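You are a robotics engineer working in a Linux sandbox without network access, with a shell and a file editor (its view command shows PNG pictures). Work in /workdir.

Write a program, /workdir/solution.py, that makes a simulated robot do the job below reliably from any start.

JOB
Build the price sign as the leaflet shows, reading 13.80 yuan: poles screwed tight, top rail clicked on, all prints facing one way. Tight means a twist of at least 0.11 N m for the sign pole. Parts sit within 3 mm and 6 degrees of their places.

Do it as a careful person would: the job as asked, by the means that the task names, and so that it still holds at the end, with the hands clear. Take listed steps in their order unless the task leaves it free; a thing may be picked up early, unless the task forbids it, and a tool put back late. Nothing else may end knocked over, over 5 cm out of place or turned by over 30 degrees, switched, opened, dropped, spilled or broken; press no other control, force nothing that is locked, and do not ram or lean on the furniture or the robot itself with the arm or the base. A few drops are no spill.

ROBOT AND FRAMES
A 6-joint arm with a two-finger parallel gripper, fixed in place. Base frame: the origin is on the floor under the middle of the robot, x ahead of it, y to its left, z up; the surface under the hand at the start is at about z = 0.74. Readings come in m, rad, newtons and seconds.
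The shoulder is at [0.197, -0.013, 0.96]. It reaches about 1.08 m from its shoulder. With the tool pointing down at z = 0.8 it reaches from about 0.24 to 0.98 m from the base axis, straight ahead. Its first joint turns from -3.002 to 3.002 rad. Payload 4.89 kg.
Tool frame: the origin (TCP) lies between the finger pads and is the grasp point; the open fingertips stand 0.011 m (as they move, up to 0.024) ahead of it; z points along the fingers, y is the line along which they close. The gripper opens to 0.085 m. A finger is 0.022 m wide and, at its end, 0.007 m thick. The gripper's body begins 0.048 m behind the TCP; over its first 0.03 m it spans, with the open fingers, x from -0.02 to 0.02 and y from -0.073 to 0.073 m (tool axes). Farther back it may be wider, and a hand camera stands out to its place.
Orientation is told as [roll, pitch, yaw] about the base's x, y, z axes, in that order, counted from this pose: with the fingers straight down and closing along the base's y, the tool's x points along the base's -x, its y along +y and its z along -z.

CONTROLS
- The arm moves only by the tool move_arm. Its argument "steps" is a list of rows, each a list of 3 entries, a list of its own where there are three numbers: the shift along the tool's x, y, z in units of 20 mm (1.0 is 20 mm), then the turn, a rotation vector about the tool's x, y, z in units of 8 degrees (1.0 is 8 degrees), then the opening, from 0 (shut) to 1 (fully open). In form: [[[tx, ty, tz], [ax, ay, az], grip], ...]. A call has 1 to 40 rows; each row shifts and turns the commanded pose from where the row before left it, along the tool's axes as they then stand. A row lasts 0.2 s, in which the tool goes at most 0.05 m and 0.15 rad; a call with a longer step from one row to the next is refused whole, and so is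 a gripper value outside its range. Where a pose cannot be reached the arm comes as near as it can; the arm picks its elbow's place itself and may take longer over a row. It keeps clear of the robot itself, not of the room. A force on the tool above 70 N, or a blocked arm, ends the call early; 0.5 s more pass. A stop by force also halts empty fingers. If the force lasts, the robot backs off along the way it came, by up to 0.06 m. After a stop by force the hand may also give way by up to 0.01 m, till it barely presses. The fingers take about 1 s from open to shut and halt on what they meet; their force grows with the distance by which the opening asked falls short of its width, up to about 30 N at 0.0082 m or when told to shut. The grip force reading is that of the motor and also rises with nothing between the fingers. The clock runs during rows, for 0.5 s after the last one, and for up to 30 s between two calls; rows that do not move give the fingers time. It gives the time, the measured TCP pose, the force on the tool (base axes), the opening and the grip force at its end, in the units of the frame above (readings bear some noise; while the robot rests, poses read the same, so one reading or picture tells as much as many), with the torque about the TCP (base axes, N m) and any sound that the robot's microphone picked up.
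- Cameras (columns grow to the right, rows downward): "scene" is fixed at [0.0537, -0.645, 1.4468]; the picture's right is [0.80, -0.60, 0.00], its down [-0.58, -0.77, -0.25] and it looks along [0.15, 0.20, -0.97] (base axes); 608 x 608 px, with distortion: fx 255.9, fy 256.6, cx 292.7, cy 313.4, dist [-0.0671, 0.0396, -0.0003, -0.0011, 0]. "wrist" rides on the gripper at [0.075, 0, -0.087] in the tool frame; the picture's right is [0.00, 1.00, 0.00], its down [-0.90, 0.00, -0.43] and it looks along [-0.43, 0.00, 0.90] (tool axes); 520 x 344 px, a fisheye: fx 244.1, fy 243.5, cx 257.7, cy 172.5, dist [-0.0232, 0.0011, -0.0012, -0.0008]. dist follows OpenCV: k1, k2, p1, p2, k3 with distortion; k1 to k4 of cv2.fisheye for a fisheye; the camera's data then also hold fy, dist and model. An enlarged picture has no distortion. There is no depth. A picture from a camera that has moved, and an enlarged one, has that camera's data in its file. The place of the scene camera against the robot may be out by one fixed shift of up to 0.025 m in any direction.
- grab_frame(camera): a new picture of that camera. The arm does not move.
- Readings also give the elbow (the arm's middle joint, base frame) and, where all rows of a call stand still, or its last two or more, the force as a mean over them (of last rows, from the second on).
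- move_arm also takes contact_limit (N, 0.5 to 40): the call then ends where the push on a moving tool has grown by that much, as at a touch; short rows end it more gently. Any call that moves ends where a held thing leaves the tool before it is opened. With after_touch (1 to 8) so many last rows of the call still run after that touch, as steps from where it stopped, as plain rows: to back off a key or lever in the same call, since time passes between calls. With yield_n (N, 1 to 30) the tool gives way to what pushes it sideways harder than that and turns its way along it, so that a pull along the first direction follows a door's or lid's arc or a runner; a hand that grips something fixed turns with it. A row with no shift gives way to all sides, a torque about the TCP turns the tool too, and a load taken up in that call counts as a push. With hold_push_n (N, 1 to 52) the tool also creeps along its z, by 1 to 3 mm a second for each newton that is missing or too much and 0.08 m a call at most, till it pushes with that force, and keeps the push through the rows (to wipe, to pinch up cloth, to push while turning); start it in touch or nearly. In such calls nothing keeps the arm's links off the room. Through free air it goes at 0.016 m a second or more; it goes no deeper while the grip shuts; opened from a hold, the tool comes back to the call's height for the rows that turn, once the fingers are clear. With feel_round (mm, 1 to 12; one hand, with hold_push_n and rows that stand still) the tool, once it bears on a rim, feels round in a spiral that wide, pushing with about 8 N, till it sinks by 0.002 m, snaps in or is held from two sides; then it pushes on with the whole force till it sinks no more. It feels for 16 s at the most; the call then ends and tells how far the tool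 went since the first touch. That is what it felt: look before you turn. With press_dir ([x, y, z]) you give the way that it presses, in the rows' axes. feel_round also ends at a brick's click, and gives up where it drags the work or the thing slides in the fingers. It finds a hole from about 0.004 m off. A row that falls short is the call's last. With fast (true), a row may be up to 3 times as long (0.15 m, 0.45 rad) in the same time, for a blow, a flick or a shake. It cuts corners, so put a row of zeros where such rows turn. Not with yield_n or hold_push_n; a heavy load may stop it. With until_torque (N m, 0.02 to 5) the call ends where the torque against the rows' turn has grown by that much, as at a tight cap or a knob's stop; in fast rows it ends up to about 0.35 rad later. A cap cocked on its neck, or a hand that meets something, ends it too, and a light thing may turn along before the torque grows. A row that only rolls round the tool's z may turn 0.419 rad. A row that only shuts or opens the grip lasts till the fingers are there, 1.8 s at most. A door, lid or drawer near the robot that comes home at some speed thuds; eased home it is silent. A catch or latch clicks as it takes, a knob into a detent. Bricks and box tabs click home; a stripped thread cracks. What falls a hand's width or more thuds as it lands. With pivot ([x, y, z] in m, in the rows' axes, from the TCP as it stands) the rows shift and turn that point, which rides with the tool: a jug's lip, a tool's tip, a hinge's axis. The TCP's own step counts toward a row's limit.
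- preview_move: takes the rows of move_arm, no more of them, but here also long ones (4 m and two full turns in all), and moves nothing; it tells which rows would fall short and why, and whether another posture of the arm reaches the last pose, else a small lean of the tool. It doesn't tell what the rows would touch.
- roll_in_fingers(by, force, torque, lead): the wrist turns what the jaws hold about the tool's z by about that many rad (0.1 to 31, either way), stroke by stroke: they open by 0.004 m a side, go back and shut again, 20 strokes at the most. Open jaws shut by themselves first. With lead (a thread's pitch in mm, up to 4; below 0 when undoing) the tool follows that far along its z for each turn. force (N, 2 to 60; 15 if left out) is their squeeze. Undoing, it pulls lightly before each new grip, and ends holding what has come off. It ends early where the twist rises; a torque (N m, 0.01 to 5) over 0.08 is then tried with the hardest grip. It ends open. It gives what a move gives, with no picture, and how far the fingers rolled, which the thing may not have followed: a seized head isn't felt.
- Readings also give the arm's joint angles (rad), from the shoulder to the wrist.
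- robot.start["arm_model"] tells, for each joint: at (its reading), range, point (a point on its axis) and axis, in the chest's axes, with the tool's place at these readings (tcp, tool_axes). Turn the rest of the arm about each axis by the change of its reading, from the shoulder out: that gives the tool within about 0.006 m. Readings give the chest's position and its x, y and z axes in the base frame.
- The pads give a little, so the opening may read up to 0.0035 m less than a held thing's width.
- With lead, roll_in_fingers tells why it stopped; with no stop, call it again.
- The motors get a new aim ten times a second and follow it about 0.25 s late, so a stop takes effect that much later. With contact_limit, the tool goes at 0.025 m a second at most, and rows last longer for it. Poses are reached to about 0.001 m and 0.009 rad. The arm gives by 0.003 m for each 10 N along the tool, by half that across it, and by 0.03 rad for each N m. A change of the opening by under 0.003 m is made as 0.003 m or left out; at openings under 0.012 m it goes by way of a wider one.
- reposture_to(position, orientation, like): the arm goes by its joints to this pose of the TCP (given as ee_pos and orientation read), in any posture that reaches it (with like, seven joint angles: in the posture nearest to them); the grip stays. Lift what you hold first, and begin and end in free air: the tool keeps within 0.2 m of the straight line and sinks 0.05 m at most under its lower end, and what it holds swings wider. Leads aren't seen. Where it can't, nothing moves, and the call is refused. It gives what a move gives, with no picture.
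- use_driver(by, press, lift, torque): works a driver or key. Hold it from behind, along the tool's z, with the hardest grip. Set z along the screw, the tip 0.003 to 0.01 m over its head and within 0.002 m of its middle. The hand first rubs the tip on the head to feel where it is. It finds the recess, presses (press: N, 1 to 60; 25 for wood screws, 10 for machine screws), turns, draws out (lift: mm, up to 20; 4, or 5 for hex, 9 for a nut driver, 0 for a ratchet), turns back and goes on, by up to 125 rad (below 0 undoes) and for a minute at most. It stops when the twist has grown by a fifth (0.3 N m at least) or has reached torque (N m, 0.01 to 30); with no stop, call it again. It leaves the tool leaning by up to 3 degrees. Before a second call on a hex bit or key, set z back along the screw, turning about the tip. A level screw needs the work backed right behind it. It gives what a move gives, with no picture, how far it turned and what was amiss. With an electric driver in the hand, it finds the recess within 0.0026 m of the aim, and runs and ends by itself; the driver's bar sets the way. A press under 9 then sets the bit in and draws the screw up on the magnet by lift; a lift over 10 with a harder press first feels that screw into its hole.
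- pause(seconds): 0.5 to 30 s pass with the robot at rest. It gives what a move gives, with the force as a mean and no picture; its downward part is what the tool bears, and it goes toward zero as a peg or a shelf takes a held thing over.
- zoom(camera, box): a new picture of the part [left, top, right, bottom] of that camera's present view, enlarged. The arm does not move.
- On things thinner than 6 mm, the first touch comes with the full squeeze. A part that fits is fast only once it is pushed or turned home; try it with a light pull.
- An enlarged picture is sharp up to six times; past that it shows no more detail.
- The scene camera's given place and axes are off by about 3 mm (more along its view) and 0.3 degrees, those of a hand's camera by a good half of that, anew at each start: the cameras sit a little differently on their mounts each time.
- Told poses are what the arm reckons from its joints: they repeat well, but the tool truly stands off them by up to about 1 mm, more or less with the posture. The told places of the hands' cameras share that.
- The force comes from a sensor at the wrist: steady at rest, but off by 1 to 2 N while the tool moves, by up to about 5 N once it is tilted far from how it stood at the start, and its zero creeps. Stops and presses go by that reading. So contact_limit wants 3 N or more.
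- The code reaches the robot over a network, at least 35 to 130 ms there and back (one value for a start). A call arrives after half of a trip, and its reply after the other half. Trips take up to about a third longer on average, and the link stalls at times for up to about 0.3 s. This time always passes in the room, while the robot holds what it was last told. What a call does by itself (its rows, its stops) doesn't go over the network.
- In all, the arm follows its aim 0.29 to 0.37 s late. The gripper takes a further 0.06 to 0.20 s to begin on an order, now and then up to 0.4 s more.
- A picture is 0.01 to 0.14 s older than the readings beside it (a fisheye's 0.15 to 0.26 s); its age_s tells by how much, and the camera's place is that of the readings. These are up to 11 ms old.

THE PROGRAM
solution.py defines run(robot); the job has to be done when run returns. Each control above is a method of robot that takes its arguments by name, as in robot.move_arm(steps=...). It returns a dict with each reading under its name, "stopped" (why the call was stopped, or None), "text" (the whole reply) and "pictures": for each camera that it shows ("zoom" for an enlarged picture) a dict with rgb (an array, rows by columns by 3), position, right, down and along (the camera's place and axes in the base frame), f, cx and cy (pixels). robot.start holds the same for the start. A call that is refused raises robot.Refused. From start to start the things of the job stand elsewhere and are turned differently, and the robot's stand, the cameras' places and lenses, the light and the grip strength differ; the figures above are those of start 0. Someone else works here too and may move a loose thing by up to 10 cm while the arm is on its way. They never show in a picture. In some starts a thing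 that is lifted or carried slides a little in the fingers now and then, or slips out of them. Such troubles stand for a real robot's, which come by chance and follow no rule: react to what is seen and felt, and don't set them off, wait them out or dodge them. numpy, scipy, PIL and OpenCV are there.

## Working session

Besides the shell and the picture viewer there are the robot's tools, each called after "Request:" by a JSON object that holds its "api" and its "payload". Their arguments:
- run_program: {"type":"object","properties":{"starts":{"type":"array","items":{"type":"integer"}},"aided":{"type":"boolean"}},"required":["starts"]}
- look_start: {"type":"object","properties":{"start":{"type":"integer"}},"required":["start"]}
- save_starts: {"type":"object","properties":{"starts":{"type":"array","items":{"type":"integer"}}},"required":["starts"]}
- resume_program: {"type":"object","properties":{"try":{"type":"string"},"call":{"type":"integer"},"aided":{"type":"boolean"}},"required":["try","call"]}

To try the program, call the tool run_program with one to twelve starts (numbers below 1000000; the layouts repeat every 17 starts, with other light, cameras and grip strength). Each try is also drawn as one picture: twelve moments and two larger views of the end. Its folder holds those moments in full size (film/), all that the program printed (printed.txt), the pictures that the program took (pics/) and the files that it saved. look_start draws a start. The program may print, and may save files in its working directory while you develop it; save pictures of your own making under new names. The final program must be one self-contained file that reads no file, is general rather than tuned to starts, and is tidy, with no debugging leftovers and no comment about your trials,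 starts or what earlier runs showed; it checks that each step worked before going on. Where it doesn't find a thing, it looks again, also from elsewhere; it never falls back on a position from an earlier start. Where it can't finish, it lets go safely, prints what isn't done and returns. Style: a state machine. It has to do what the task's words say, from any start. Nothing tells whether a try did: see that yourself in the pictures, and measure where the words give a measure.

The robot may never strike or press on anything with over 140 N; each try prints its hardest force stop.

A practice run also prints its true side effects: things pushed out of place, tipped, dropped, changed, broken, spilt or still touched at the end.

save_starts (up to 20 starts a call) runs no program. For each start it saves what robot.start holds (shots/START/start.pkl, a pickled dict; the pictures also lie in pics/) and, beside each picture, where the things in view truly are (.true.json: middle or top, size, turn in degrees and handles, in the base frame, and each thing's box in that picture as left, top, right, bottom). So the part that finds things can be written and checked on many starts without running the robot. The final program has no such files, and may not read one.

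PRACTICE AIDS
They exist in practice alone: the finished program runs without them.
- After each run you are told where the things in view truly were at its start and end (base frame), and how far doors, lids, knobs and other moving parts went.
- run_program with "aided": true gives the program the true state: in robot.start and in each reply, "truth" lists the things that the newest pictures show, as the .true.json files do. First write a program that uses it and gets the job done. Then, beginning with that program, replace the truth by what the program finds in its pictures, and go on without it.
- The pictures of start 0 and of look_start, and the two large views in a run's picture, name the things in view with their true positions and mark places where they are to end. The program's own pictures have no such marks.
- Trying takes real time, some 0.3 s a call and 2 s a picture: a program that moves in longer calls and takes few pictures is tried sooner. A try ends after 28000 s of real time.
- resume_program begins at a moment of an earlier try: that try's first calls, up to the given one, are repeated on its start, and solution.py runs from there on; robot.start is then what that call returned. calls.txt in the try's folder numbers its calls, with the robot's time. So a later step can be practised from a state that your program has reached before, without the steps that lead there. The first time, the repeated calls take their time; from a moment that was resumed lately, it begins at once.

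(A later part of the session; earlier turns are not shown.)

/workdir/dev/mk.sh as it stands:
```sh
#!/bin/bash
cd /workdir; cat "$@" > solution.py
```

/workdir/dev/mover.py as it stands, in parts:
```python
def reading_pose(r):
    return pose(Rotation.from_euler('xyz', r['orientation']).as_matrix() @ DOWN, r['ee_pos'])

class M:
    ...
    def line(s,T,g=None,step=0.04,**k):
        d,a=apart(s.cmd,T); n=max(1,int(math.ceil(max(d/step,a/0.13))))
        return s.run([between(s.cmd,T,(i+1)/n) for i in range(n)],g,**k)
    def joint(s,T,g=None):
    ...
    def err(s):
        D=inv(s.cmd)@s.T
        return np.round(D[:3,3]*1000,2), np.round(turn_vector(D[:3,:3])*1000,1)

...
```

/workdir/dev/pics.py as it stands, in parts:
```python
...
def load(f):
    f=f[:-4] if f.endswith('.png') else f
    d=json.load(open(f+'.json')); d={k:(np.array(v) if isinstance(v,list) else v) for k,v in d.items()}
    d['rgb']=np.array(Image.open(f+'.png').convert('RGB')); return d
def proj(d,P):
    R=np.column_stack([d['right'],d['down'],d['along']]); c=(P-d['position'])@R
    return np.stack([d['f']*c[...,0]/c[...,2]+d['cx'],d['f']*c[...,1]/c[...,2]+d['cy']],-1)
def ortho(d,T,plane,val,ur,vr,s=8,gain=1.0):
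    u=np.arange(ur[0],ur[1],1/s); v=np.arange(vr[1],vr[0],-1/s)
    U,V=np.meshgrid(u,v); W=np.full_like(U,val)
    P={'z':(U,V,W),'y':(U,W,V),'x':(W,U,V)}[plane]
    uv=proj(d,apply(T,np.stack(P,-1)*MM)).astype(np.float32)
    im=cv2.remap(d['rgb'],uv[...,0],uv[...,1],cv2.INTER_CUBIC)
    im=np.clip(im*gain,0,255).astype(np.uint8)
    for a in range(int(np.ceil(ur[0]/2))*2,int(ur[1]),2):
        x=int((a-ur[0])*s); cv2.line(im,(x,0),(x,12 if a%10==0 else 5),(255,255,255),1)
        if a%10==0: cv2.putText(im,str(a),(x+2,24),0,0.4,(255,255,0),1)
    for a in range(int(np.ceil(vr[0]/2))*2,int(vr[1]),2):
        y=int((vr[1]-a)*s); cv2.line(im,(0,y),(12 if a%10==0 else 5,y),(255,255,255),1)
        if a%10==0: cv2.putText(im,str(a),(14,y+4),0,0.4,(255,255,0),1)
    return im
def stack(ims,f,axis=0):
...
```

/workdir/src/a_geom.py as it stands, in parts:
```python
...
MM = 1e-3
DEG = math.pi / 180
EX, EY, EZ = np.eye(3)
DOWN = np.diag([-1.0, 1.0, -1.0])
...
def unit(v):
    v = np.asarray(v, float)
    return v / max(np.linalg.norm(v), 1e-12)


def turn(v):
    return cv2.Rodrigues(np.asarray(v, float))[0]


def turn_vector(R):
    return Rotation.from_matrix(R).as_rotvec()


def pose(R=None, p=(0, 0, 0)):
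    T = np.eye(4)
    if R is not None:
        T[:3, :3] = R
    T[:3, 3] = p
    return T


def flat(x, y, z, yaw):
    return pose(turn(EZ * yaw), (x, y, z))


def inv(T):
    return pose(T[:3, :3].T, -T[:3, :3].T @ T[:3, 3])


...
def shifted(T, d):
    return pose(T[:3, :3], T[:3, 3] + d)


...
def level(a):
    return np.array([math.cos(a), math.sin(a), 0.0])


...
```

View /workdir/pics/m.png

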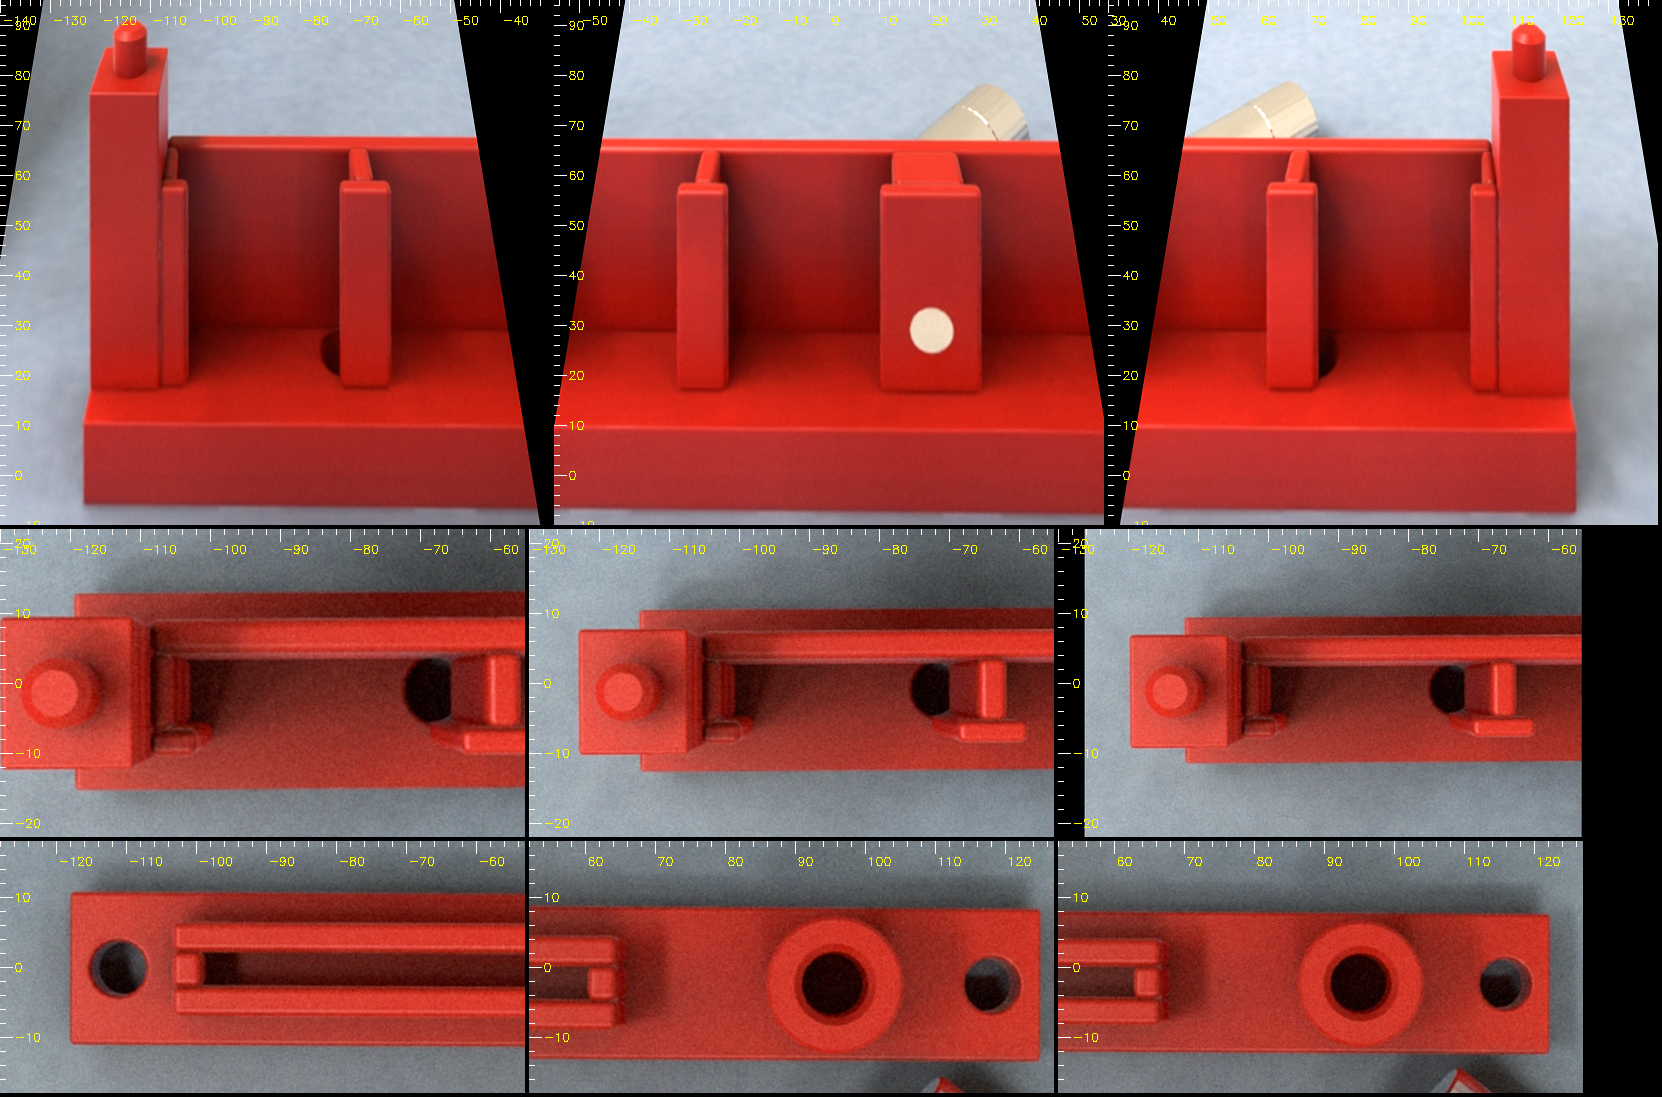

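```bash
cd /workdir; python3 - <<'E'
import sys; sys.path.insert(0,'/workdir/dev')
from pics import *
CAM=pose(np.column_stack([[0,1,0],unit([-0.9,0,-0.43]),unit([-0.43,0,0.9])]),[0.075,0,-0.087])
r2='/workdir/runs/007_start16/pics/'
a=[]
for f in ('054_zoom','061_zoom','067_zoom'):
    d=load(r2+f); C=pose(np.column_stack([d['right'],d['down'],d['along']]),d['position']); T=C@inv(CAM)
    a.append(ortho(d,T,'x',11,(-10,75),(-55,35),4,3))
r='/workdir/runs/006_start9/pics/'
a.append(ortho(load(r+'023_zoom'),flat(0.545,-0.233,0.752,-84*DEG),'y',-2,(-35,35),(-5,95),5,1))
b=[ortho(load(r+'043_zoom'),flat(0.684,0.37,0.752,-84*DEG),'y',-4,(-35,35),(-15,70),5,1),
ortho(load(r+'053_zoom'),flat(0.684,0.37,0.752,-84*DEG),'z',58,(-25,25),(-15,15),8,1),
ortho(load(r2+'035_zoom'),flat(0.37,0.362,0.751,-64*DEG),'z',0,(-16,16),(-50,50),5,1),
ortho(load(r+'058_zoom'),flat(0.588,0.139,0.752,-126*DEG),'y',0,(55,85),(-5,20),12,1.2)]
stack([stack(a,None,1),stack(b,None,1)],'/workdir/pics/m.png')
E
```

```text
(no output)
```

View /workdir/pics/m.png

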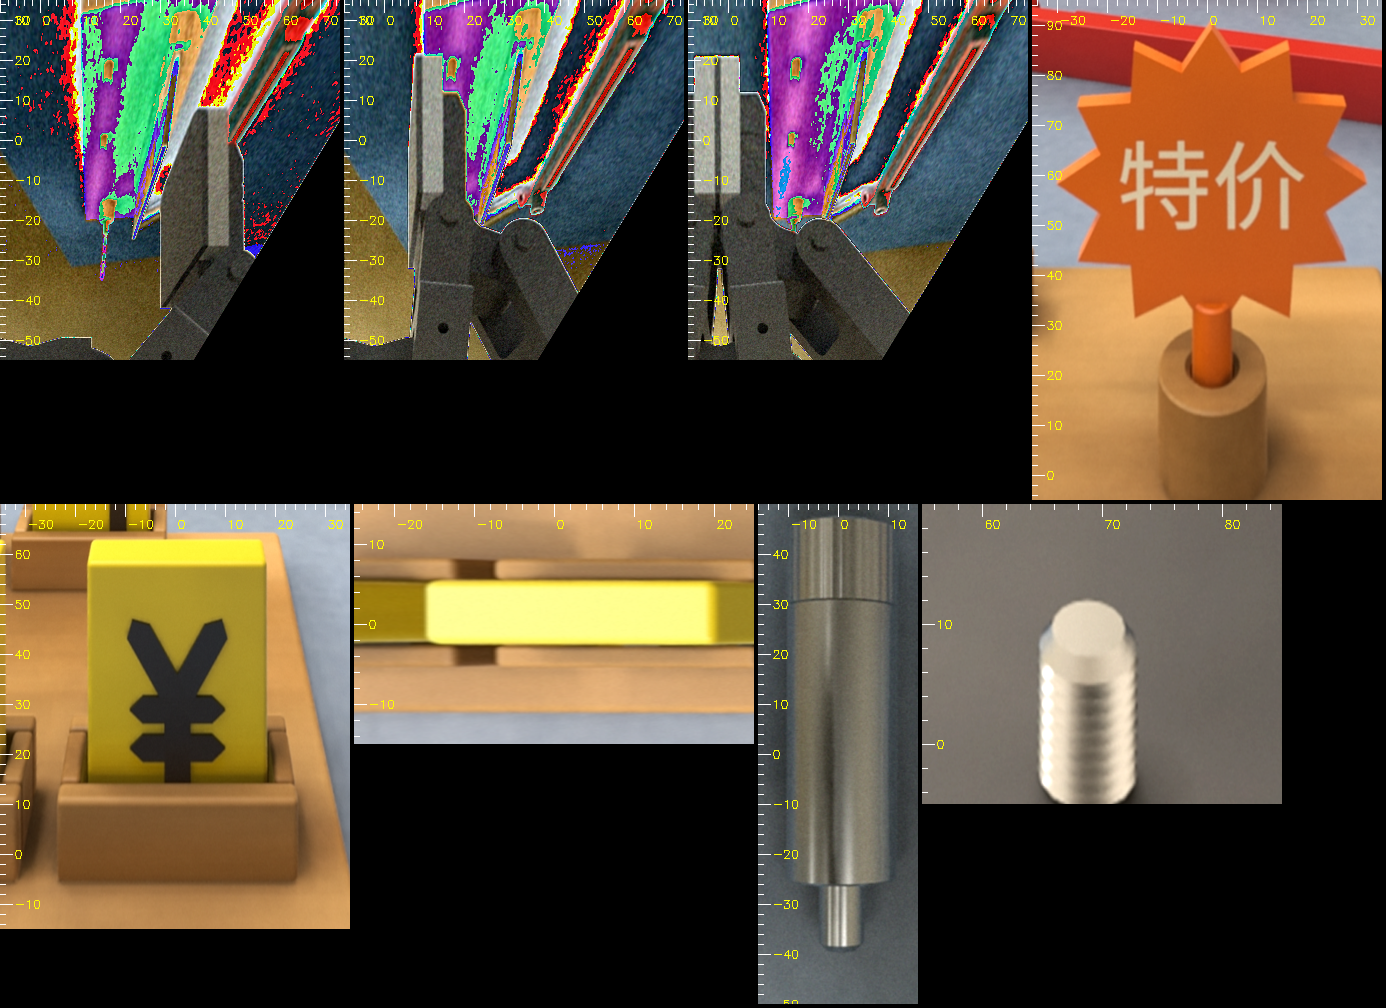

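```bash
cd /workdir; sed -i 's/im=np.clip(im\*gain,0,255)/im=np.clip(im*float(gain),0,255)/' dev/pics.py
cat > dev/x3.py <<'E'
def run(robot):
    np.set_printoptions(precision=4,suppress=True,linewidth=200)
    m=M(robot)
    def rel(r,p):
        C=pose(np.column_stack([p['right'],p['down'],p['along']]),p['position'])
        D=inv(reading_pose(r))@C
        return np.round(D[:3,3]*1000,2), np.round(turn_vector(CAM[:3,:3].T@D[:3,:3])*1000,1)
    print('start',rel(robot.start,robot.start['pictures']['wrist']))
    for k in range(2):
        r=robot.zoom(camera='wrist',box=[200,100,300,200]); print(r['ee_pos'],r['orientation'],rel(r,r['pictures']['zoom']))
    T=pose(turn(EZ*0.7)@DOWN,[0.45,0.3,0.95])
    m.joint(T); print('err',m.err(),m.r['ft_force'],m.r['ft_torque'])
    r=robot.zoom(camera='wrist',box=[200,100,300,200]); print(r['ee_pos'],r['orientation'],rel(r,r['pictures']['zoom']))
    m.r=robot.pause(seconds=1); print('err',m.err(),m.r['ft_force'])
    for d in ([0.3,0,0],[0.3,0,0],[0.3,0,0],[-0.3,0,0],[-0.3,0,0],[0,0.5,0],[0,-0.5,0],[0,0,0],[0,0,0],[0,0,-10],[0,0,-10],[0,0,20],[20,0,0],[-20,0,0]):
        m.line(shifted(m.cmd,np.array(d)*MM)); print(d,'pos',(m.T[:3,3]-T[:3,3])*1000,'err',m.err(),m.r['ft_force'])
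    for k in range(3):
        T=pose(turn(EZ*(0.7-k))@turn(EY*0.3*k)@DOWN,[0.45+0.05*k,0.3,0.95])
        m.joint(T); print('err',m.err(),m.r['ft_force'],m.r['ft_torque'])
        r=robot.zoom(camera='wrist',box=[0,0,100,100]); p=r['pictures']['zoom']; print(r['ee_pos'],r['orientation'],rel(r,p),p['f'],p['cx'],p['cy'])
        m.r=robot.pause(seconds=1); print('err',m.err(),m.r['ft_force'])
    print(robot.preview_move(steps=[[[0,0,5],[0,0,0],1]]))
E
dev/mk.sh src/a_geom.py dev/mover.py dev/x3.py; sed -i "s/print(robot.preview_move(steps=\[\[\[0,0,5\],\[0,0,0\],1\]\]))/print(robot.preview_move(steps=[[[0,0,5],[0,0,0],1]])['text']); print(robot.preview_move(steps=[[[-40,0,5],[0,0,0],1]]))/" solution.py
```

```text
(no output)
```

Request:
{"api": "run_program", "payload": {"starts": [11]}}

```text
start 11: the program crashed; ended at 0 s after 1 calls; force stops 0; side effects: none; picture: runs/008_start11/film.png
truly, at the start (base frame, m): sign base middle [0.431, 0.58, 0.752], turned 159.0 degrees; price frame middle [0.741, 0.726, 0.782], turned 30.0 degrees; yuan tile middle [0.221, 0.447, 0.781], turned -1.0 degrees; number one tile middle [0.141, 0.528, 0.781], turned -1.0 degrees; number three tile middle [0.059, 0.449, 0.781], turned -1.0 degrees; number eight tile middle [0.087, 0.529, 0.781], turned -1.0 degrees; number zero tile middle [0.167, 0.448, 0.781], turned -1.0 degrees; name card middle [0.665, 0.469, 0.782], turned 5.0 degrees; orange starburst middle [0.798, 0.443, 0.795], turned 5.0 degrees; sign pole middle [0.886, 0.407, 0.751], turned 83.0 degrees; sign pole middle [0.413, 0.444, 0.751], turned 33.0 degrees; top rail middle [0.704, 0.582, 0.751], turned -11.0 degrees; number five tile middle [0.195, 0.528, 0.781], turned -1.0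 degrees; number seven tile middle [0.113, 0.449, 0.781], turned -1.0 degrees; tile holder middle [0.14, 0.489, 0.754], turned -1.0 degrees
truly, at the end (base frame, m): sign base middle [0.431, 0.58, 0.752], turned 159.0 degrees; price frame middle [0.741, 0.726, 0.782], turned 30.0 degrees; yuan tile middle [0.221, 0.447, 0.781], turned -1.0 degrees; number one tile middle [0.141, 0.528, 0.781], turned -1.0 degrees; number three tile middle [0.059, 0.449, 0.781], turned -1.0 degrees; number eight tile middle [0.087, 0.529, 0.781], turned -1.0 degrees; number zero tile middle [0.167, 0.448, 0.781], turned -1.0 degrees; name card middle [0.665, 0.469, 0.782], turned 5.0 degrees; orange starburst middle [0.798, 0.443, 0.795], turned 5.0 degrees; sign pole middle [0.886, 0.407, 0.751], turned 83.0 degrees; sign pole middle [0.413, 0.444, 0.751], turned 33.0 degrees; top rail middle [0.704, 0.582, 0.751], turned -11.0 degrees; number five tile middle [0.195, 0.528, 0.781], turned -1.0 degrees; number seven tile middle [0.113, 0.449, 0.781], turned -1.0 degrees; tile holder middle [0.14, 0.489, 0.754], turned -1.0 degrees
start (array([ 75.4 ,   0.24, -86.6 ]), array([ 2. , -0.7,  1.5]))
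Traceback (most recent call last):
  File "solution.py", line 201, in run
    r=robot.zoom(camera='wrist',box=[200,100,300,200]); print(r['ee_pos'],r['orientation'],rel(r,r['pictures']['zoom']))
                                                              ~^^^^^^^^^^
KeyError: 'ee_pos'
```

```bash
cd /workdir; sed -i "s/r=robot.zoom(camera='wrist',box=\(\[[0-9,]*\]\));/r=dict(m.r,**robot.zoom(camera='wrist',box=\1));/" solution.py; grep -n "dict(m.r" solution.py | wc -l
```

```text
3
```

Request:
{"api": "run_program", "payload": {"starts": [11], "aided": true}}

```text
start 11: the program ran to its end; ended at 26 s after 30 calls; force stops 0; side effects: none; picture: runs/009_start11/film.png
truly, at the start (base frame, m): sign base middle [0.431, 0.58, 0.752], turned 159.0 degrees; price frame middle [0.741, 0.726, 0.782], turned 30.0 degrees; yuan tile middle [0.221, 0.447, 0.781], turned -1.0 degrees; number one tile middle [0.141, 0.528, 0.781], turned -1.0 degrees; number three tile middle [0.059, 0.449, 0.781], turned -1.0 degrees; number eight tile middle [0.087, 0.529, 0.781], turned -1.0 degrees; number zero tile middle [0.167, 0.448, 0.781], turned -1.0 degrees; name card middle [0.665, 0.469, 0.782], turned 5.0 degrees; orange starburst middle [0.798, 0.443, 0.795], turned 5.0 degrees; sign pole middle [0.886, 0.407, 0.751], turned 83.0 degrees; sign pole middle [0.413, 0.444, 0.751], turned 33.0 degrees; top rail middle [0.704, 0.582, 0.751], turned -11.0 degrees; number five tile middle [0.195, 0.528, 0.781], turned -1.0 degrees; number seven tile middle [0.113, 0.449, 0.781], turned -1.0 degrees; tile holder middle [0.14, 0.489, 0.754], turned -1.0 degrees
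truly, at the end (base frame, m): sign base middle [0.431, 0.58, 0.752], turned 159.0 degrees; price frame middle [0.741, 0.726, 0.782], turned 30.0 degrees; yuan tile middle [0.221, 0.447, 0.781], turned -1.0 degrees; number one tile middle [0.141, 0.528, 0.781], turned -1.0 degrees; number three tile middle [0.059, 0.449, 0.781], turned -1.0 degrees; number eight tile middle [0.087, 0.529, 0.781], turned -1.0 degrees; number zero tile middle [0.167, 0.448, 0.781], turned -1.0 degrees; name card middle [0.665, 0.469, 0.782], turned 5.0 degrees; orange starburst middle [0.798, 0.443, 0.795], turned 5.0 degrees; sign pole middle [0.886, 0.407, 0.751], turned 83.0 degrees; sign pole middle [0.413, 0.444, 0.751], turned 33.0 degrees; top rail middle [0.704, 0.582, 0.751], turned -11.0 degrees; card holder middle [0.707, 0.448, 0.756], turned 5.0 degrees
0.04, -0.01]
[0.5002, 0.2999, 0.9505] [0.002, 0.302, -0.298] (array([ 75.41,   0.2 , -86.59]), array([ 1.5, -0.7,  1.8])) 292.6 627.2 627.2
err (array([ 0.03, -0.19, -0.3 ]), array([-0.5,  0. , -4.8])) [0.1, 0.2, 0.7]
err (array([-0.01,  0.17, -0.25]), array([ 0.,  4., -0.])) [0.6, 0.0, 0.9] [-0.12, 0.03, 0.02]
[0.5502, 0.2999, 0.9502] [0.0, 0.604, -1.3] (array([ 75.26,  -0.4 , -86.58]), array([ 1. , -0.8,  1.9])) 292.6 627.2 627.2
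err (array([ 0.03, -0.03, -0.22]), array([-0.9,  4. , -1.6])) [0.4, -0.1, 0.8]
every row is in reach
{'stopped': None, 'text': 'every row is in reach', 'every row is in reach': '', 'truth': [{'name': 'sign base', 'centre': [0.431, 0.58, 0.752], 'size': [0.21, 0.09, 0.024], 'yaw': 159.0, 'tilt': 0, 'foot_top_z': [0.74, 0.764]}, {'name': 'price frame', 'centre': [0.741, 0.726, 0.782], 'size': [0.244, 0.028, 0.084], 'yaw': 30.0, 'tilt': 0, 'foot_top_z': [0.74, 0.824]}, {'name': 'yuan tile', 'centre': [0.221, 0.447, 0.781], 'size': [0.036, 0.009, 0.058], 'yaw': -1.0, 'tilt': 0, 'foot_top_z': [0.752, 0.81]}, {'name': 'number one tile', 'centre': [0.141, 0.528, 0.781], 'size': [0.036, 0.009, 0.058], 'yaw': -1.0, 'tilt': 0, 'foot_top_z': [0.752, 0.81]}, {'name': 'number three tile', 'centre': [0.059, 0.449, 0.781], 'size': [0.036, 0.009, 0.058], 'yaw': -1.0, 'tilt': 0, 'foot_top_z': [0.752, 0.81]}, {'name': 'number eight tile', 'centre': [0.087, 0.529, 0.781], 'size': [0.036, 0.009, 0.058], 'yaw': -1.0, 'tilt': 0, 'foot_top_z': [0.752, 0.81]}, {'name': 'number zero tile', 'centre': [0.167, 0.448, 0.781], 'size': [0.036, 0.009, 0.058], 'yaw': -1.0, 'tilt': 0, 'foot_top_z': [0.752, 0.81]}, {'name': 'name card', 'centre': [0.665, 0.469, 0.782], 'size': [0.16, 0.004, 0.06], 'yaw': 5.0, 'tilt': 0, 'foot_top_z': [0.752, 0.812]}, {'name': 'orange starburst', 'centre': [0.798, 0.443, 0.795], 'size': [0.056, 0.008, 0.086], 'yaw': 5.0, 'tilt': 0, 'foot_top_z': [0.752, 0.838]}, {'name': 'sign pole', 'centre': [0.886, 0.407, 0.751], 'size': [0.022, 0.022, 0.084], 'yaw': 83.0, 'tilt': 90, 'foot_top_z': [0.74, 0.762]}, {'name': 'sign pole', 'centre': [0.413, 0.444, 0.751], 'size': [0.022, 0.022, 0.084], 'yaw': 33.0, 'tilt': 90, 'foot_top_z': [0.74, 0.762]}, {'name': 'top rail', 'centre': [0.704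, 0.582, 0.751], 'size': [0.244, 0.022, 0.031], 'yaw': -11.0, 'tilt': 90, 'foot_top_z': [0.74, 0.762]}, {'name': 'card holder', 'centre': [0.707, 0.448, 0.756], 'size': [0.27, 0.09, 0.032], 'yaw': 5.0, 'tilt': 0, 'foot_top_z': [0.74, 0.772]}], 'pictures': {}}
```

```bash
cd /workdir; cut -c1-220 runs/009_start11/printed.txt | head -32
```

```text
start (array([ 75.4 ,   0.24, -86.6 ]), array([ 2. , -0.7,  1.5]))
[0.2451, 0.4604, 1.0237] [-0.003, 0.0, 0.0] (array([ 75.5 ,   0.24, -86.6 ]), array([ 2.1, -0.7,  1.8]))
[0.2451, 0.4604, 1.0237] [-0.003, 0.0, 0.0] (array([ 75.5 ,   0.24, -86.7 ]), array([ 2.2, -0.7,  1.8]))
err (array([-0.17, -0.27, -0.  ]), array([-0., -2., -2.])) [-0.2, 0.3, -0.1] [-0.06, -0.04, -0.01]
[0.4503, 0.2999, 0.95] [0.0, -0.002, 0.702] (array([ 75.02,   0.6 , -87.05]), array([ 2. , -0.7,  1.6]))
err (array([-0.1 ,  0.43, -0.2 ]), array([ 3., -2.,  0.])) [-0.3, 0.0, 0.1]
[0.3, 0, 0] pos [-0.2  0.4  0.2] err (array([ 0.12,  0.63, -0.2 ]), array([ 3., -2.,  0.])) [-0.4, 0.2, 0.0]
[0.3, 0, 0] pos [-0.2  0.4  0.2] err (array([ 0.35,  0.82, -0.2 ]), array([ 3., -2.,  0.])) [-0.5, 0.1, 0.2]
[0.3, 0, 0] pos [ 1.4  0.  -0.8] err (array([-0.38, -0.32,  0.8 ]), array([ 3., -2.,  0.])) [0.1, -0.3, 0.3]
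[-0.3, 0, 0] pos [ 1.3  0.  -0.8] err (array([-0.54, -0.45,  0.8 ]), array([ 3., -2.,  0.])) [-0.1, -0.2, 0.3]
[-0.3, 0, 0] pos [ 0.1  0.4 -0.6] err (array([-0.1 ,  0.43,  0.6 ]), array([ 3., -2.,  0.])) [0.1, -0.4, -0.3]
[0, 0.5, 0] pos [ 0.1  0.3 -0.7] err (array([ 0.28, -0.02,  0.7 ]), array([ 3., -2.,  0.])) [-0.1, -0.3, -0.1]
[0, -0.5, 0] pos [ 0.1  0.4 -0.6] err (array([-0.1 ,  0.43,  0.6 ]), array([ 3., -2.,  0.])) [0.2, 0.0, 0.1]
[0, 0, 0] pos [ 0.1  0.4 -0.7] err (array([-0.1 ,  0.43,  0.7 ]), array([ 3., -2.,  0.])) [0.3, -0.4, -0.2]
[0, 0, 0] pos [ 0.1  0.3 -0.6] err (array([-0.04,  0.36,  0.6 ]), array([ 3., -2.,  0.])) [0.0, -0.1, -0.1]
[0, 0, -10] pos [  0.1   0.3 -10.3] err (array([-0.04,  0.36,  0.3 ]), array([ 3., -2.,  0.])) [0.3, -0.2, 0.3]
[0, 0, -10] pos [  0.2   0.4 -19.7] err (array([-0.18,  0.37, -0.3 ]), array([ 3., -2.,  0.])) [-0.3, -0.2, 0.5]
[0, 0, 20] pos [0.  0.4 0. ] err (array([-0.03,  0.5 , -0.  ]), array([ 3., -4.,  0.])) [0.4, -0.2, -0.1]
[20, 0, 0] pos [20.8 -0.4 -0.4] err (array([-0.12, -0.63,  0.4 ]), array([ 2.,  0., -0.])) [0.2, -0.1, 0.3]
[-20, 0, 0] pos [ 0.3  0.2 -0.5] err (array([-0.13,  0.15,  0.5 ]), array([ 3., -4.,  0.])) [-0.1, -0.8, 1.1]
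err (array([-0.21,  0.09,  0.4 ]), array([ 3., -2.,  0.])) [0.3, -0.5, 0.8] [0.07, 0.04, 0.01]
[0.4501, 0.3002, 0.9496] [-0.003, -0.002, 0.7] (array([ 75.19,   0.46, -86.65]), array([ 2.4, -0.1,  1.9])) 292.6 627.2 627.2
err (array([-0.21,  0.09,  0.4 ]), array([ 3., -2.,  0.])) [0.1, -0.4, 0.8]
err (array([-0.06, -0.04, -0.54]), array([-1.4,  2. , -1.9])) [0.1, 0.1, 0.7] [-0.03, -0.04, -0.01]
[0.5002, 0.2999, 0.9505] [0.002, 0.302, -0.298] (array([ 75.41,   0.2 , -86.59]), array([ 1.5, -0.7,  1.8])) 292.6 627.2 627.2
err (array([ 0.03, -0.19, -0.3 ]), array([-0.5,  0. , -4.8])) [0.1, 0.2, 0.7]
err (array([-0.01,  0.17, -0.25]), array([ 0.,  4., -0.])) [0.6, 0.0, 0.9] [-0.12, 0.03, 0.02]
[0.5502, 0.2999, 0.9502] [0.0, 0.604, -1.3] (array([ 75.26,  -0.4 , -86.58]), array([ 1. , -0.8,  1.9])) 292.6 627.2 627.2
err (array([ 0.03, -0.03, -0.22]), array([-0.9,  4. , -1.6])) [0.4, -0.1, 0.8]
every row is in reach
{'stopped': None, 'text': 'every row is in reach', 'every row is in reach': '', 'truth': [{'name': 'sign base', 'centre': [0.431, 0.58, 0.752], 'size': [0.21, 0.09, 0.024], 'yaw': 159.0, 'tilt': 0, 'foot_top_z': [0.74, 0
```

```bash
cd /workdir; cat > dev/x4.py <<'E'
import pickle
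def run(robot):
    m=M(robot)
    tr={t['name']:t for t in robot.start['truth']}
    f=tr['sign base']; c=np.array(f['centre']); y=f['yaw']
    s=c+level(y*DEG)*0.07+EZ*0.012
    T=pose(turn(EZ*0.7)@DOWN,s+EZ*0.07)
    m.joint(shifted(T,EZ*0.08)); m.line(T)
    log=[]
    def snap(tag):
        p=robot.zoom(camera='wrist',box=[215,129,301,215])['pictures']['zoom']
        log.append((tag,m.cmd.copy(),m.T,m.r['joint angles'],p))
    snap('arrive'); m.r=robot.pause(seconds=0.5); snap('pause'); m.r=robot.pause(seconds=1); snap('pause')
    for d in ([0.3,0,0],[0.3,0,0],[0.3,0,0],[-0.3,0,0],[-0.3,0,0],[0,0.5,0],[0,-0.5,0],[0,2,0],[0,-2,0],[0,0,-10],[0,0,10],[10,0,0],[-10,0,0],[0,10,0],[0,-10,0]):
        m.line(shifted(m.cmd,np.array(d)*MM)); snap(str(d)); m.r=robot.pause(seconds=0.5); snap('pause')
    pickle.dump((s,log),open('log.pkl','wb'))
E
dev/mk.sh src/a_geom.py dev/mover.py dev/x4.py
```

```text
(no output)
```

Request:
{"api": "run_program", "payload": {"starts": [11], "aided": true}}

```text
start 11: the program ran to its end; ended at 37 s after 67 calls; force stops 0; side effects: none; picture: runs/010_start11/film.png
truly, at the start (base frame, m): sign base middle [0.431, 0.58, 0.752], turned 159.0 degrees; price frame middle [0.741, 0.726, 0.782], turned 30.0 degrees; yuan tile middle [0.221, 0.447, 0.781], turned -1.0 degrees; number one tile middle [0.141, 0.528, 0.781], turned -1.0 degrees; number three tile middle [0.059, 0.449, 0.781], turned -1.0 degrees; number eight tile middle [0.087, 0.529, 0.781], turned -1.0 degrees; number zero tile middle [0.167, 0.448, 0.781], turned -1.0 degrees; name card middle [0.665, 0.469, 0.782], turned 5.0 degrees; orange starburst middle [0.798, 0.443, 0.795], turned 5.0 degrees; sign pole middle [0.886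, 0.407, 0.751], turned 83.0 degrees; sign pole middle [0.413, 0.444, 0.751], turned 33.0 degrees; top rail middle [0.704, 0.582, 0.751], turned -11.0 degrees; number five tile middle [0.195, 0.528, 0.781], turned -1.0 degrees; number seven tile middle [0.113, 0.449, 0.781], turned -1.0 degrees; tile holder middle [0.14, 0.489, 0.754], turned -1.0 degrees
truly, at the end (base frame, m): sign base middle [0.431, 0.58, 0.752], turned 159.0 degrees; price frame middle [0.741, 0.726, 0.782], turned 30.0 degrees; yuan tile middle [0.221, 0.447, 0.781], turned -1.0 degrees; number one tile middle [0.141, 0.528, 0.781], turned -1.0 degrees; number three tile middle [0.059, 0.449, 0.781], turned -1.0 degrees; number eight tile middle [0.087, 0.529, 0.781], turned -1.0 degrees; number zero tile middle [0.167, 0.448, 0.781], turned -1.0 degrees; name card middle [0.665, 0.469, 0.782], turned 5.0 degrees; orange starburst middle [0.798, 0.443, 0.795], turned 5.0 degrees; sign pole middle [0.886, 0.407, 0.751], turned 83.0 degrees; sign pole middle [0.413, 0.444, 0.751], turned 33.0 degrees; top rail middle [0.704, 0.582, 0.751], turned -11.0 degrees; number five tile middle [0.195, 0.528, 0.781], turned -1.0 degrees; leaflet middle [0.398, 0.843, 0.873], turned 3.0 degrees; tile holder middle [0.14, 0.489, 0.754], turned -1.0 degrees; number seven tile middle [0.113, 0.449, 0.781], turned -1.0 degrees
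```

```bash
cd /workdir; ls runs/010_start11; python3 - <<'E'
import sys; sys.path.insert(0,'/workdir/dev')
from pics import *
np.set_printoptions(precision=2)
s,log=pickle.load(open(glob.glob('/workdir/runs/010_start11/**/log.pkl',recursive=True)[0],'rb'))
def C(p): return pose(np.column_stack([p['right'],p['down'],p['along']]),p['position'])
p0=log[2][4]; M0=inv(log[2][1])@C(p0); M1=inv(log[2][2])@C(p0)
g0=cv2.cvtColor(p0['rgb'],cv2.COLOR_RGB2GRAY).astype(np.float32)
u0=proj(p0,s).astype(int); tm=g0[u0[1]-50:u0[1]+50,u0[0]-50:u0[0]+50]
for tag,cmd,T,q,p in log:
    g=cv2.cvtColor(p['rgb'],cv2.COLOR_RGB2GRAY).astype(np.float32)
    r=cv2.matchTemplate(g,tm,cv2.TM_CCOEFF_NORMED); y,x=np.unravel_index(r.argmax(),r.shape)
    dx=(r[y,x-1]-r[y,x+1])/(2*(r[y,x-1]-2*r[y,x]+r[y,x+1])); dy=(r[y-1,x]-r[y+1,x])/(2*(r[y-1,x]-2*r[y,x]+r[y+1,x]))
    ray=np.array([(x+dx+50-p['cx'])/p['f'],(y+dy+50-p['cy'])/p['f'],1])
    o=[]
    for Cc in (cmd@M0,T@M1,C(p)):
        d=Cc[:3,:3]@ray; P=Cc[:3,3]+d*(s[2]-Cc[2,3])/d[2]; o.append((P-s)[:2]*1000)
    D=inv(cmd@M0)@C(p)
    print(f'{tag:14s} cmd',o[0],'read',o[1],'cam',o[2],' cam-cmd',D[:3,3]*1000,turn_vector(D[:3,:3])*1000)
E
```

```text
calls.txt
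film
film.png
log.pkl
pics
printed.txt
solution.py
arrive         cmd [-0.11 -0.14] read [-0.43 -0.32] cam [-0.31 -0.23]  cam-cmd [ 0.08 -0.07  0.3 ] [ 0.69 -0.12 -0.16]
pause          cmd [-0.04 -0.08] read [-0.01 -0.05] cam [-0.04 -0.07]  cam-cmd [0. 0. 0.] [-0.02  0.03 -0.06]
pause          cmd [-0.03 -0.06] read [-0.03 -0.06] cam [-0.03 -0.06]  cam-cmd [0. 0. 0.] [-0. -0.  0.]
[0.3, 0, 0]    cmd [ 0.27 -0.06] read [-0.03 -0.06] cam [-0.04 -0.06]  cam-cmd [ 0.19 -0.21 -0.1 ] [ 0.03  0.05 -0.03]
pause          cmd [ 0.28 -0.06] read [-0.02 -0.06] cam [-0.04 -0.06]  cam-cmd [ 0.19 -0.21 -0.1 ] [ 0.03  0.06 -0.06]
[0.3, 0, 0]    cmd [ 0.58 -0.06] read [-0.02 -0.06] cam [-0.04 -0.06]  cam-cmd [ 0.39 -0.42 -0.2 ] [ 0.03  0.03 -0.  ]
pause          cmd [ 0.58 -0.05] read [-0.02 -0.05] cam [-0.04 -0.05]  cam-cmd [ 0.39 -0.42 -0.2 ] [0.1  0.03 0.03]
[0.3, 0, 0]    cmd [-0.51  0.06] read [-0.04 -0.17] cam [-0.04 -0.01]  cam-cmd [-0.32  0.39  0.07] [ 0.64 -0.2   0.27]
pause          cmd [-0.55  0.  ] read [-0.08 -0.14] cam [-0.01 -0.02]  cam-cmd [-0.32  0.43 -0.02] [ 0.42 -0.23  0.2 ]
[-0.3, 0, 0]   cmd [-0.82  0.01] read [-0.05 -0.13] cam [ 0.   -0.01]  cam-cmd [-0.51  0.64  0.08] [ 0.46 -0.19  0.2 ]
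pause          cmd [-0.82  0.01] read [-0.05 -0.13] cam [ 0.02 -0.01]  cam-cmd [-0.51  0.64  0.08] [ 0.42 -0.23  0.2 ]
[-0.3, 0, 0]   cmd [ 0.26 -0.08] read [ 0.07 -0.09] cam [-0.18 -0.06]  cam-cmd [ 0.33 -0.22 -0.1 ] [ 0.36 -0.18 -0.01]
pause          cmd [ 0.24 -0.05] read [ 0.02 -0.09] cam [-0.12 -0.03]  cam-cmd [ 0.27 -0.15 -0.07] [ 0.48 -0.13  0.11]
[0, 0.5, 0]    cmd [0.26 0.45] read [ 0.03 -0.09] cam [-0.11 -0.03]  cam-cmd [-0.11 -0.44 -0.21] [ 0.52 -0.1   0.04]
pause          cmd [0.26 0.44] read [ 0.03 -0.1 ] cam [-0.11 -0.04]  cam-cmd [-0.11 -0.44 -0.21] [ 0.48 -0.1   0.04]
[0, -0.5, 0]   cmd [ 0.26 -0.05] read [ 0.03 -0.09] cam [-0.11 -0.04]  cam-cmd [ 0.27 -0.15 -0.07] [ 0.48 -0.1   0.04]
pause          cmd [ 0.26 -0.05] read [ 0.03 -0.09] cam [-0.11 -0.03]  cam-cmd [ 0.27 -0.15 -0.07] [ 0.48 -0.13  0.11]
[0, 2, 0]      cmd [0.22 0.57] read [-0.11 -0.16] cam [-0.14  0.03]  cam-cmd [-0.19 -0.5  -0.24] [0.35 0.05 0.12]
pause          cmd [0.14 0.54] read [-0.05 -0.17] cam [-0.06 -0.03]  cam-cmd [-0.33 -0.44 -0.32] [0.12 0.14 0.22]
[0, -2, 0]     cmd [ 0.15 -0.13] read [ 0.2  -0.11] cam [-0.28 -0.02]  cam-cmd [ 0.33 -0.22 -0.1 ] [ 0.09  0.18 -0.04]
pause          cmd [ 0.23 -0.06] read [ 0.11 -0.1 ] cam [-0.28 -0.01]  cam-cmd [ 0.33 -0.26 -0.01] [ 0.4   0.15 -0.2 ]
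[0, 0, -10]    cmd [ 0.23 -0.14] read [ 0.09 -0.09] cam [-0.11 -0.1 ]  cam-cmd [ 0.27 -0.11 -0.16] [ 0.66 -0.19  0.27]
pause          cmd [ 0.16 -0.24] read [ 0.2  -0.04] cam [-0.1  -0.13]  cam-cmd [ 0.27 -0.06 -0.25] [ 0.35 -0.13  0.3 ]
[0, 0, 10]     cmd [ 0.27 -0.06] read [ 0.09 -0.42] cam [-0.25 -0.11]  cam-cmd [ 0.33 -0.35  0.17] [ 0.22 -0.22  0.47]
pause          cmd [ 0.3  -0.03] read [ 0.24 -0.3 ] cam [-0.1   0.02]  cam-cmd [ 0.33 -0.22 -0.1 ] [ 0.2  -0.19  0.41]
[10, 0, 0]     cmd [ 1.01 -0.11] read [ 0.68 -0.02] cam [0.84 0.05]  cam-cmd [0.16 0.16 0.3 ] [1.15 0.43 0.26]
pause          cmd [ 0.12 -0.28] read [ 0.05 -0.05] cam [ 0.12 -0.03]  cam-cmd [0.16 0.2  0.21] [0.42 0.2  0.3 ]
[-10, 0, 0]    cmd [-0.58  0.03] read [-0.35 -0.34] cam [-0.62  0.02]  cam-cmd [ 0.14 -0.1   0.18] [-0.43 -0.76  0.25]
pause          cmd [0.02 0.23] read [ 0.19 -0.3 ] cam [-0.13 -0.02]  cam-cmd [-0.   -0.17  0.36] [ 0.43 -0.51  0.41]
[0, 10, 0]     cmd [-0.4   0.06] read [-0.39  0.03] cam [-0.57  0.11]  cam-cmd [ 0.15 -0.01  0.33] [ 0.54 -0.13 -0.34]
pause          cmd [-0.24  0.36] read [-0.17  0.21] cam [-0.33  0.27]  cam-cmd [-0.07 -0.06  0.3 ] [0.37 0.18 0.14]
[0, -10, 0]    cmd [-0.05 -0.02] read [ 0.09 -0.29] cam [-0.05  0.08]  cam-cmd [0. 0. 0.] [-0.3   0.45  1.03]
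pause          cmd [0.17 0.02] read [ 0.04 -0.21] cam [-0.02  0.09]  cam-cmd [ 0.14 -0.05  0.09] [0.22 0.14 0.39]
```

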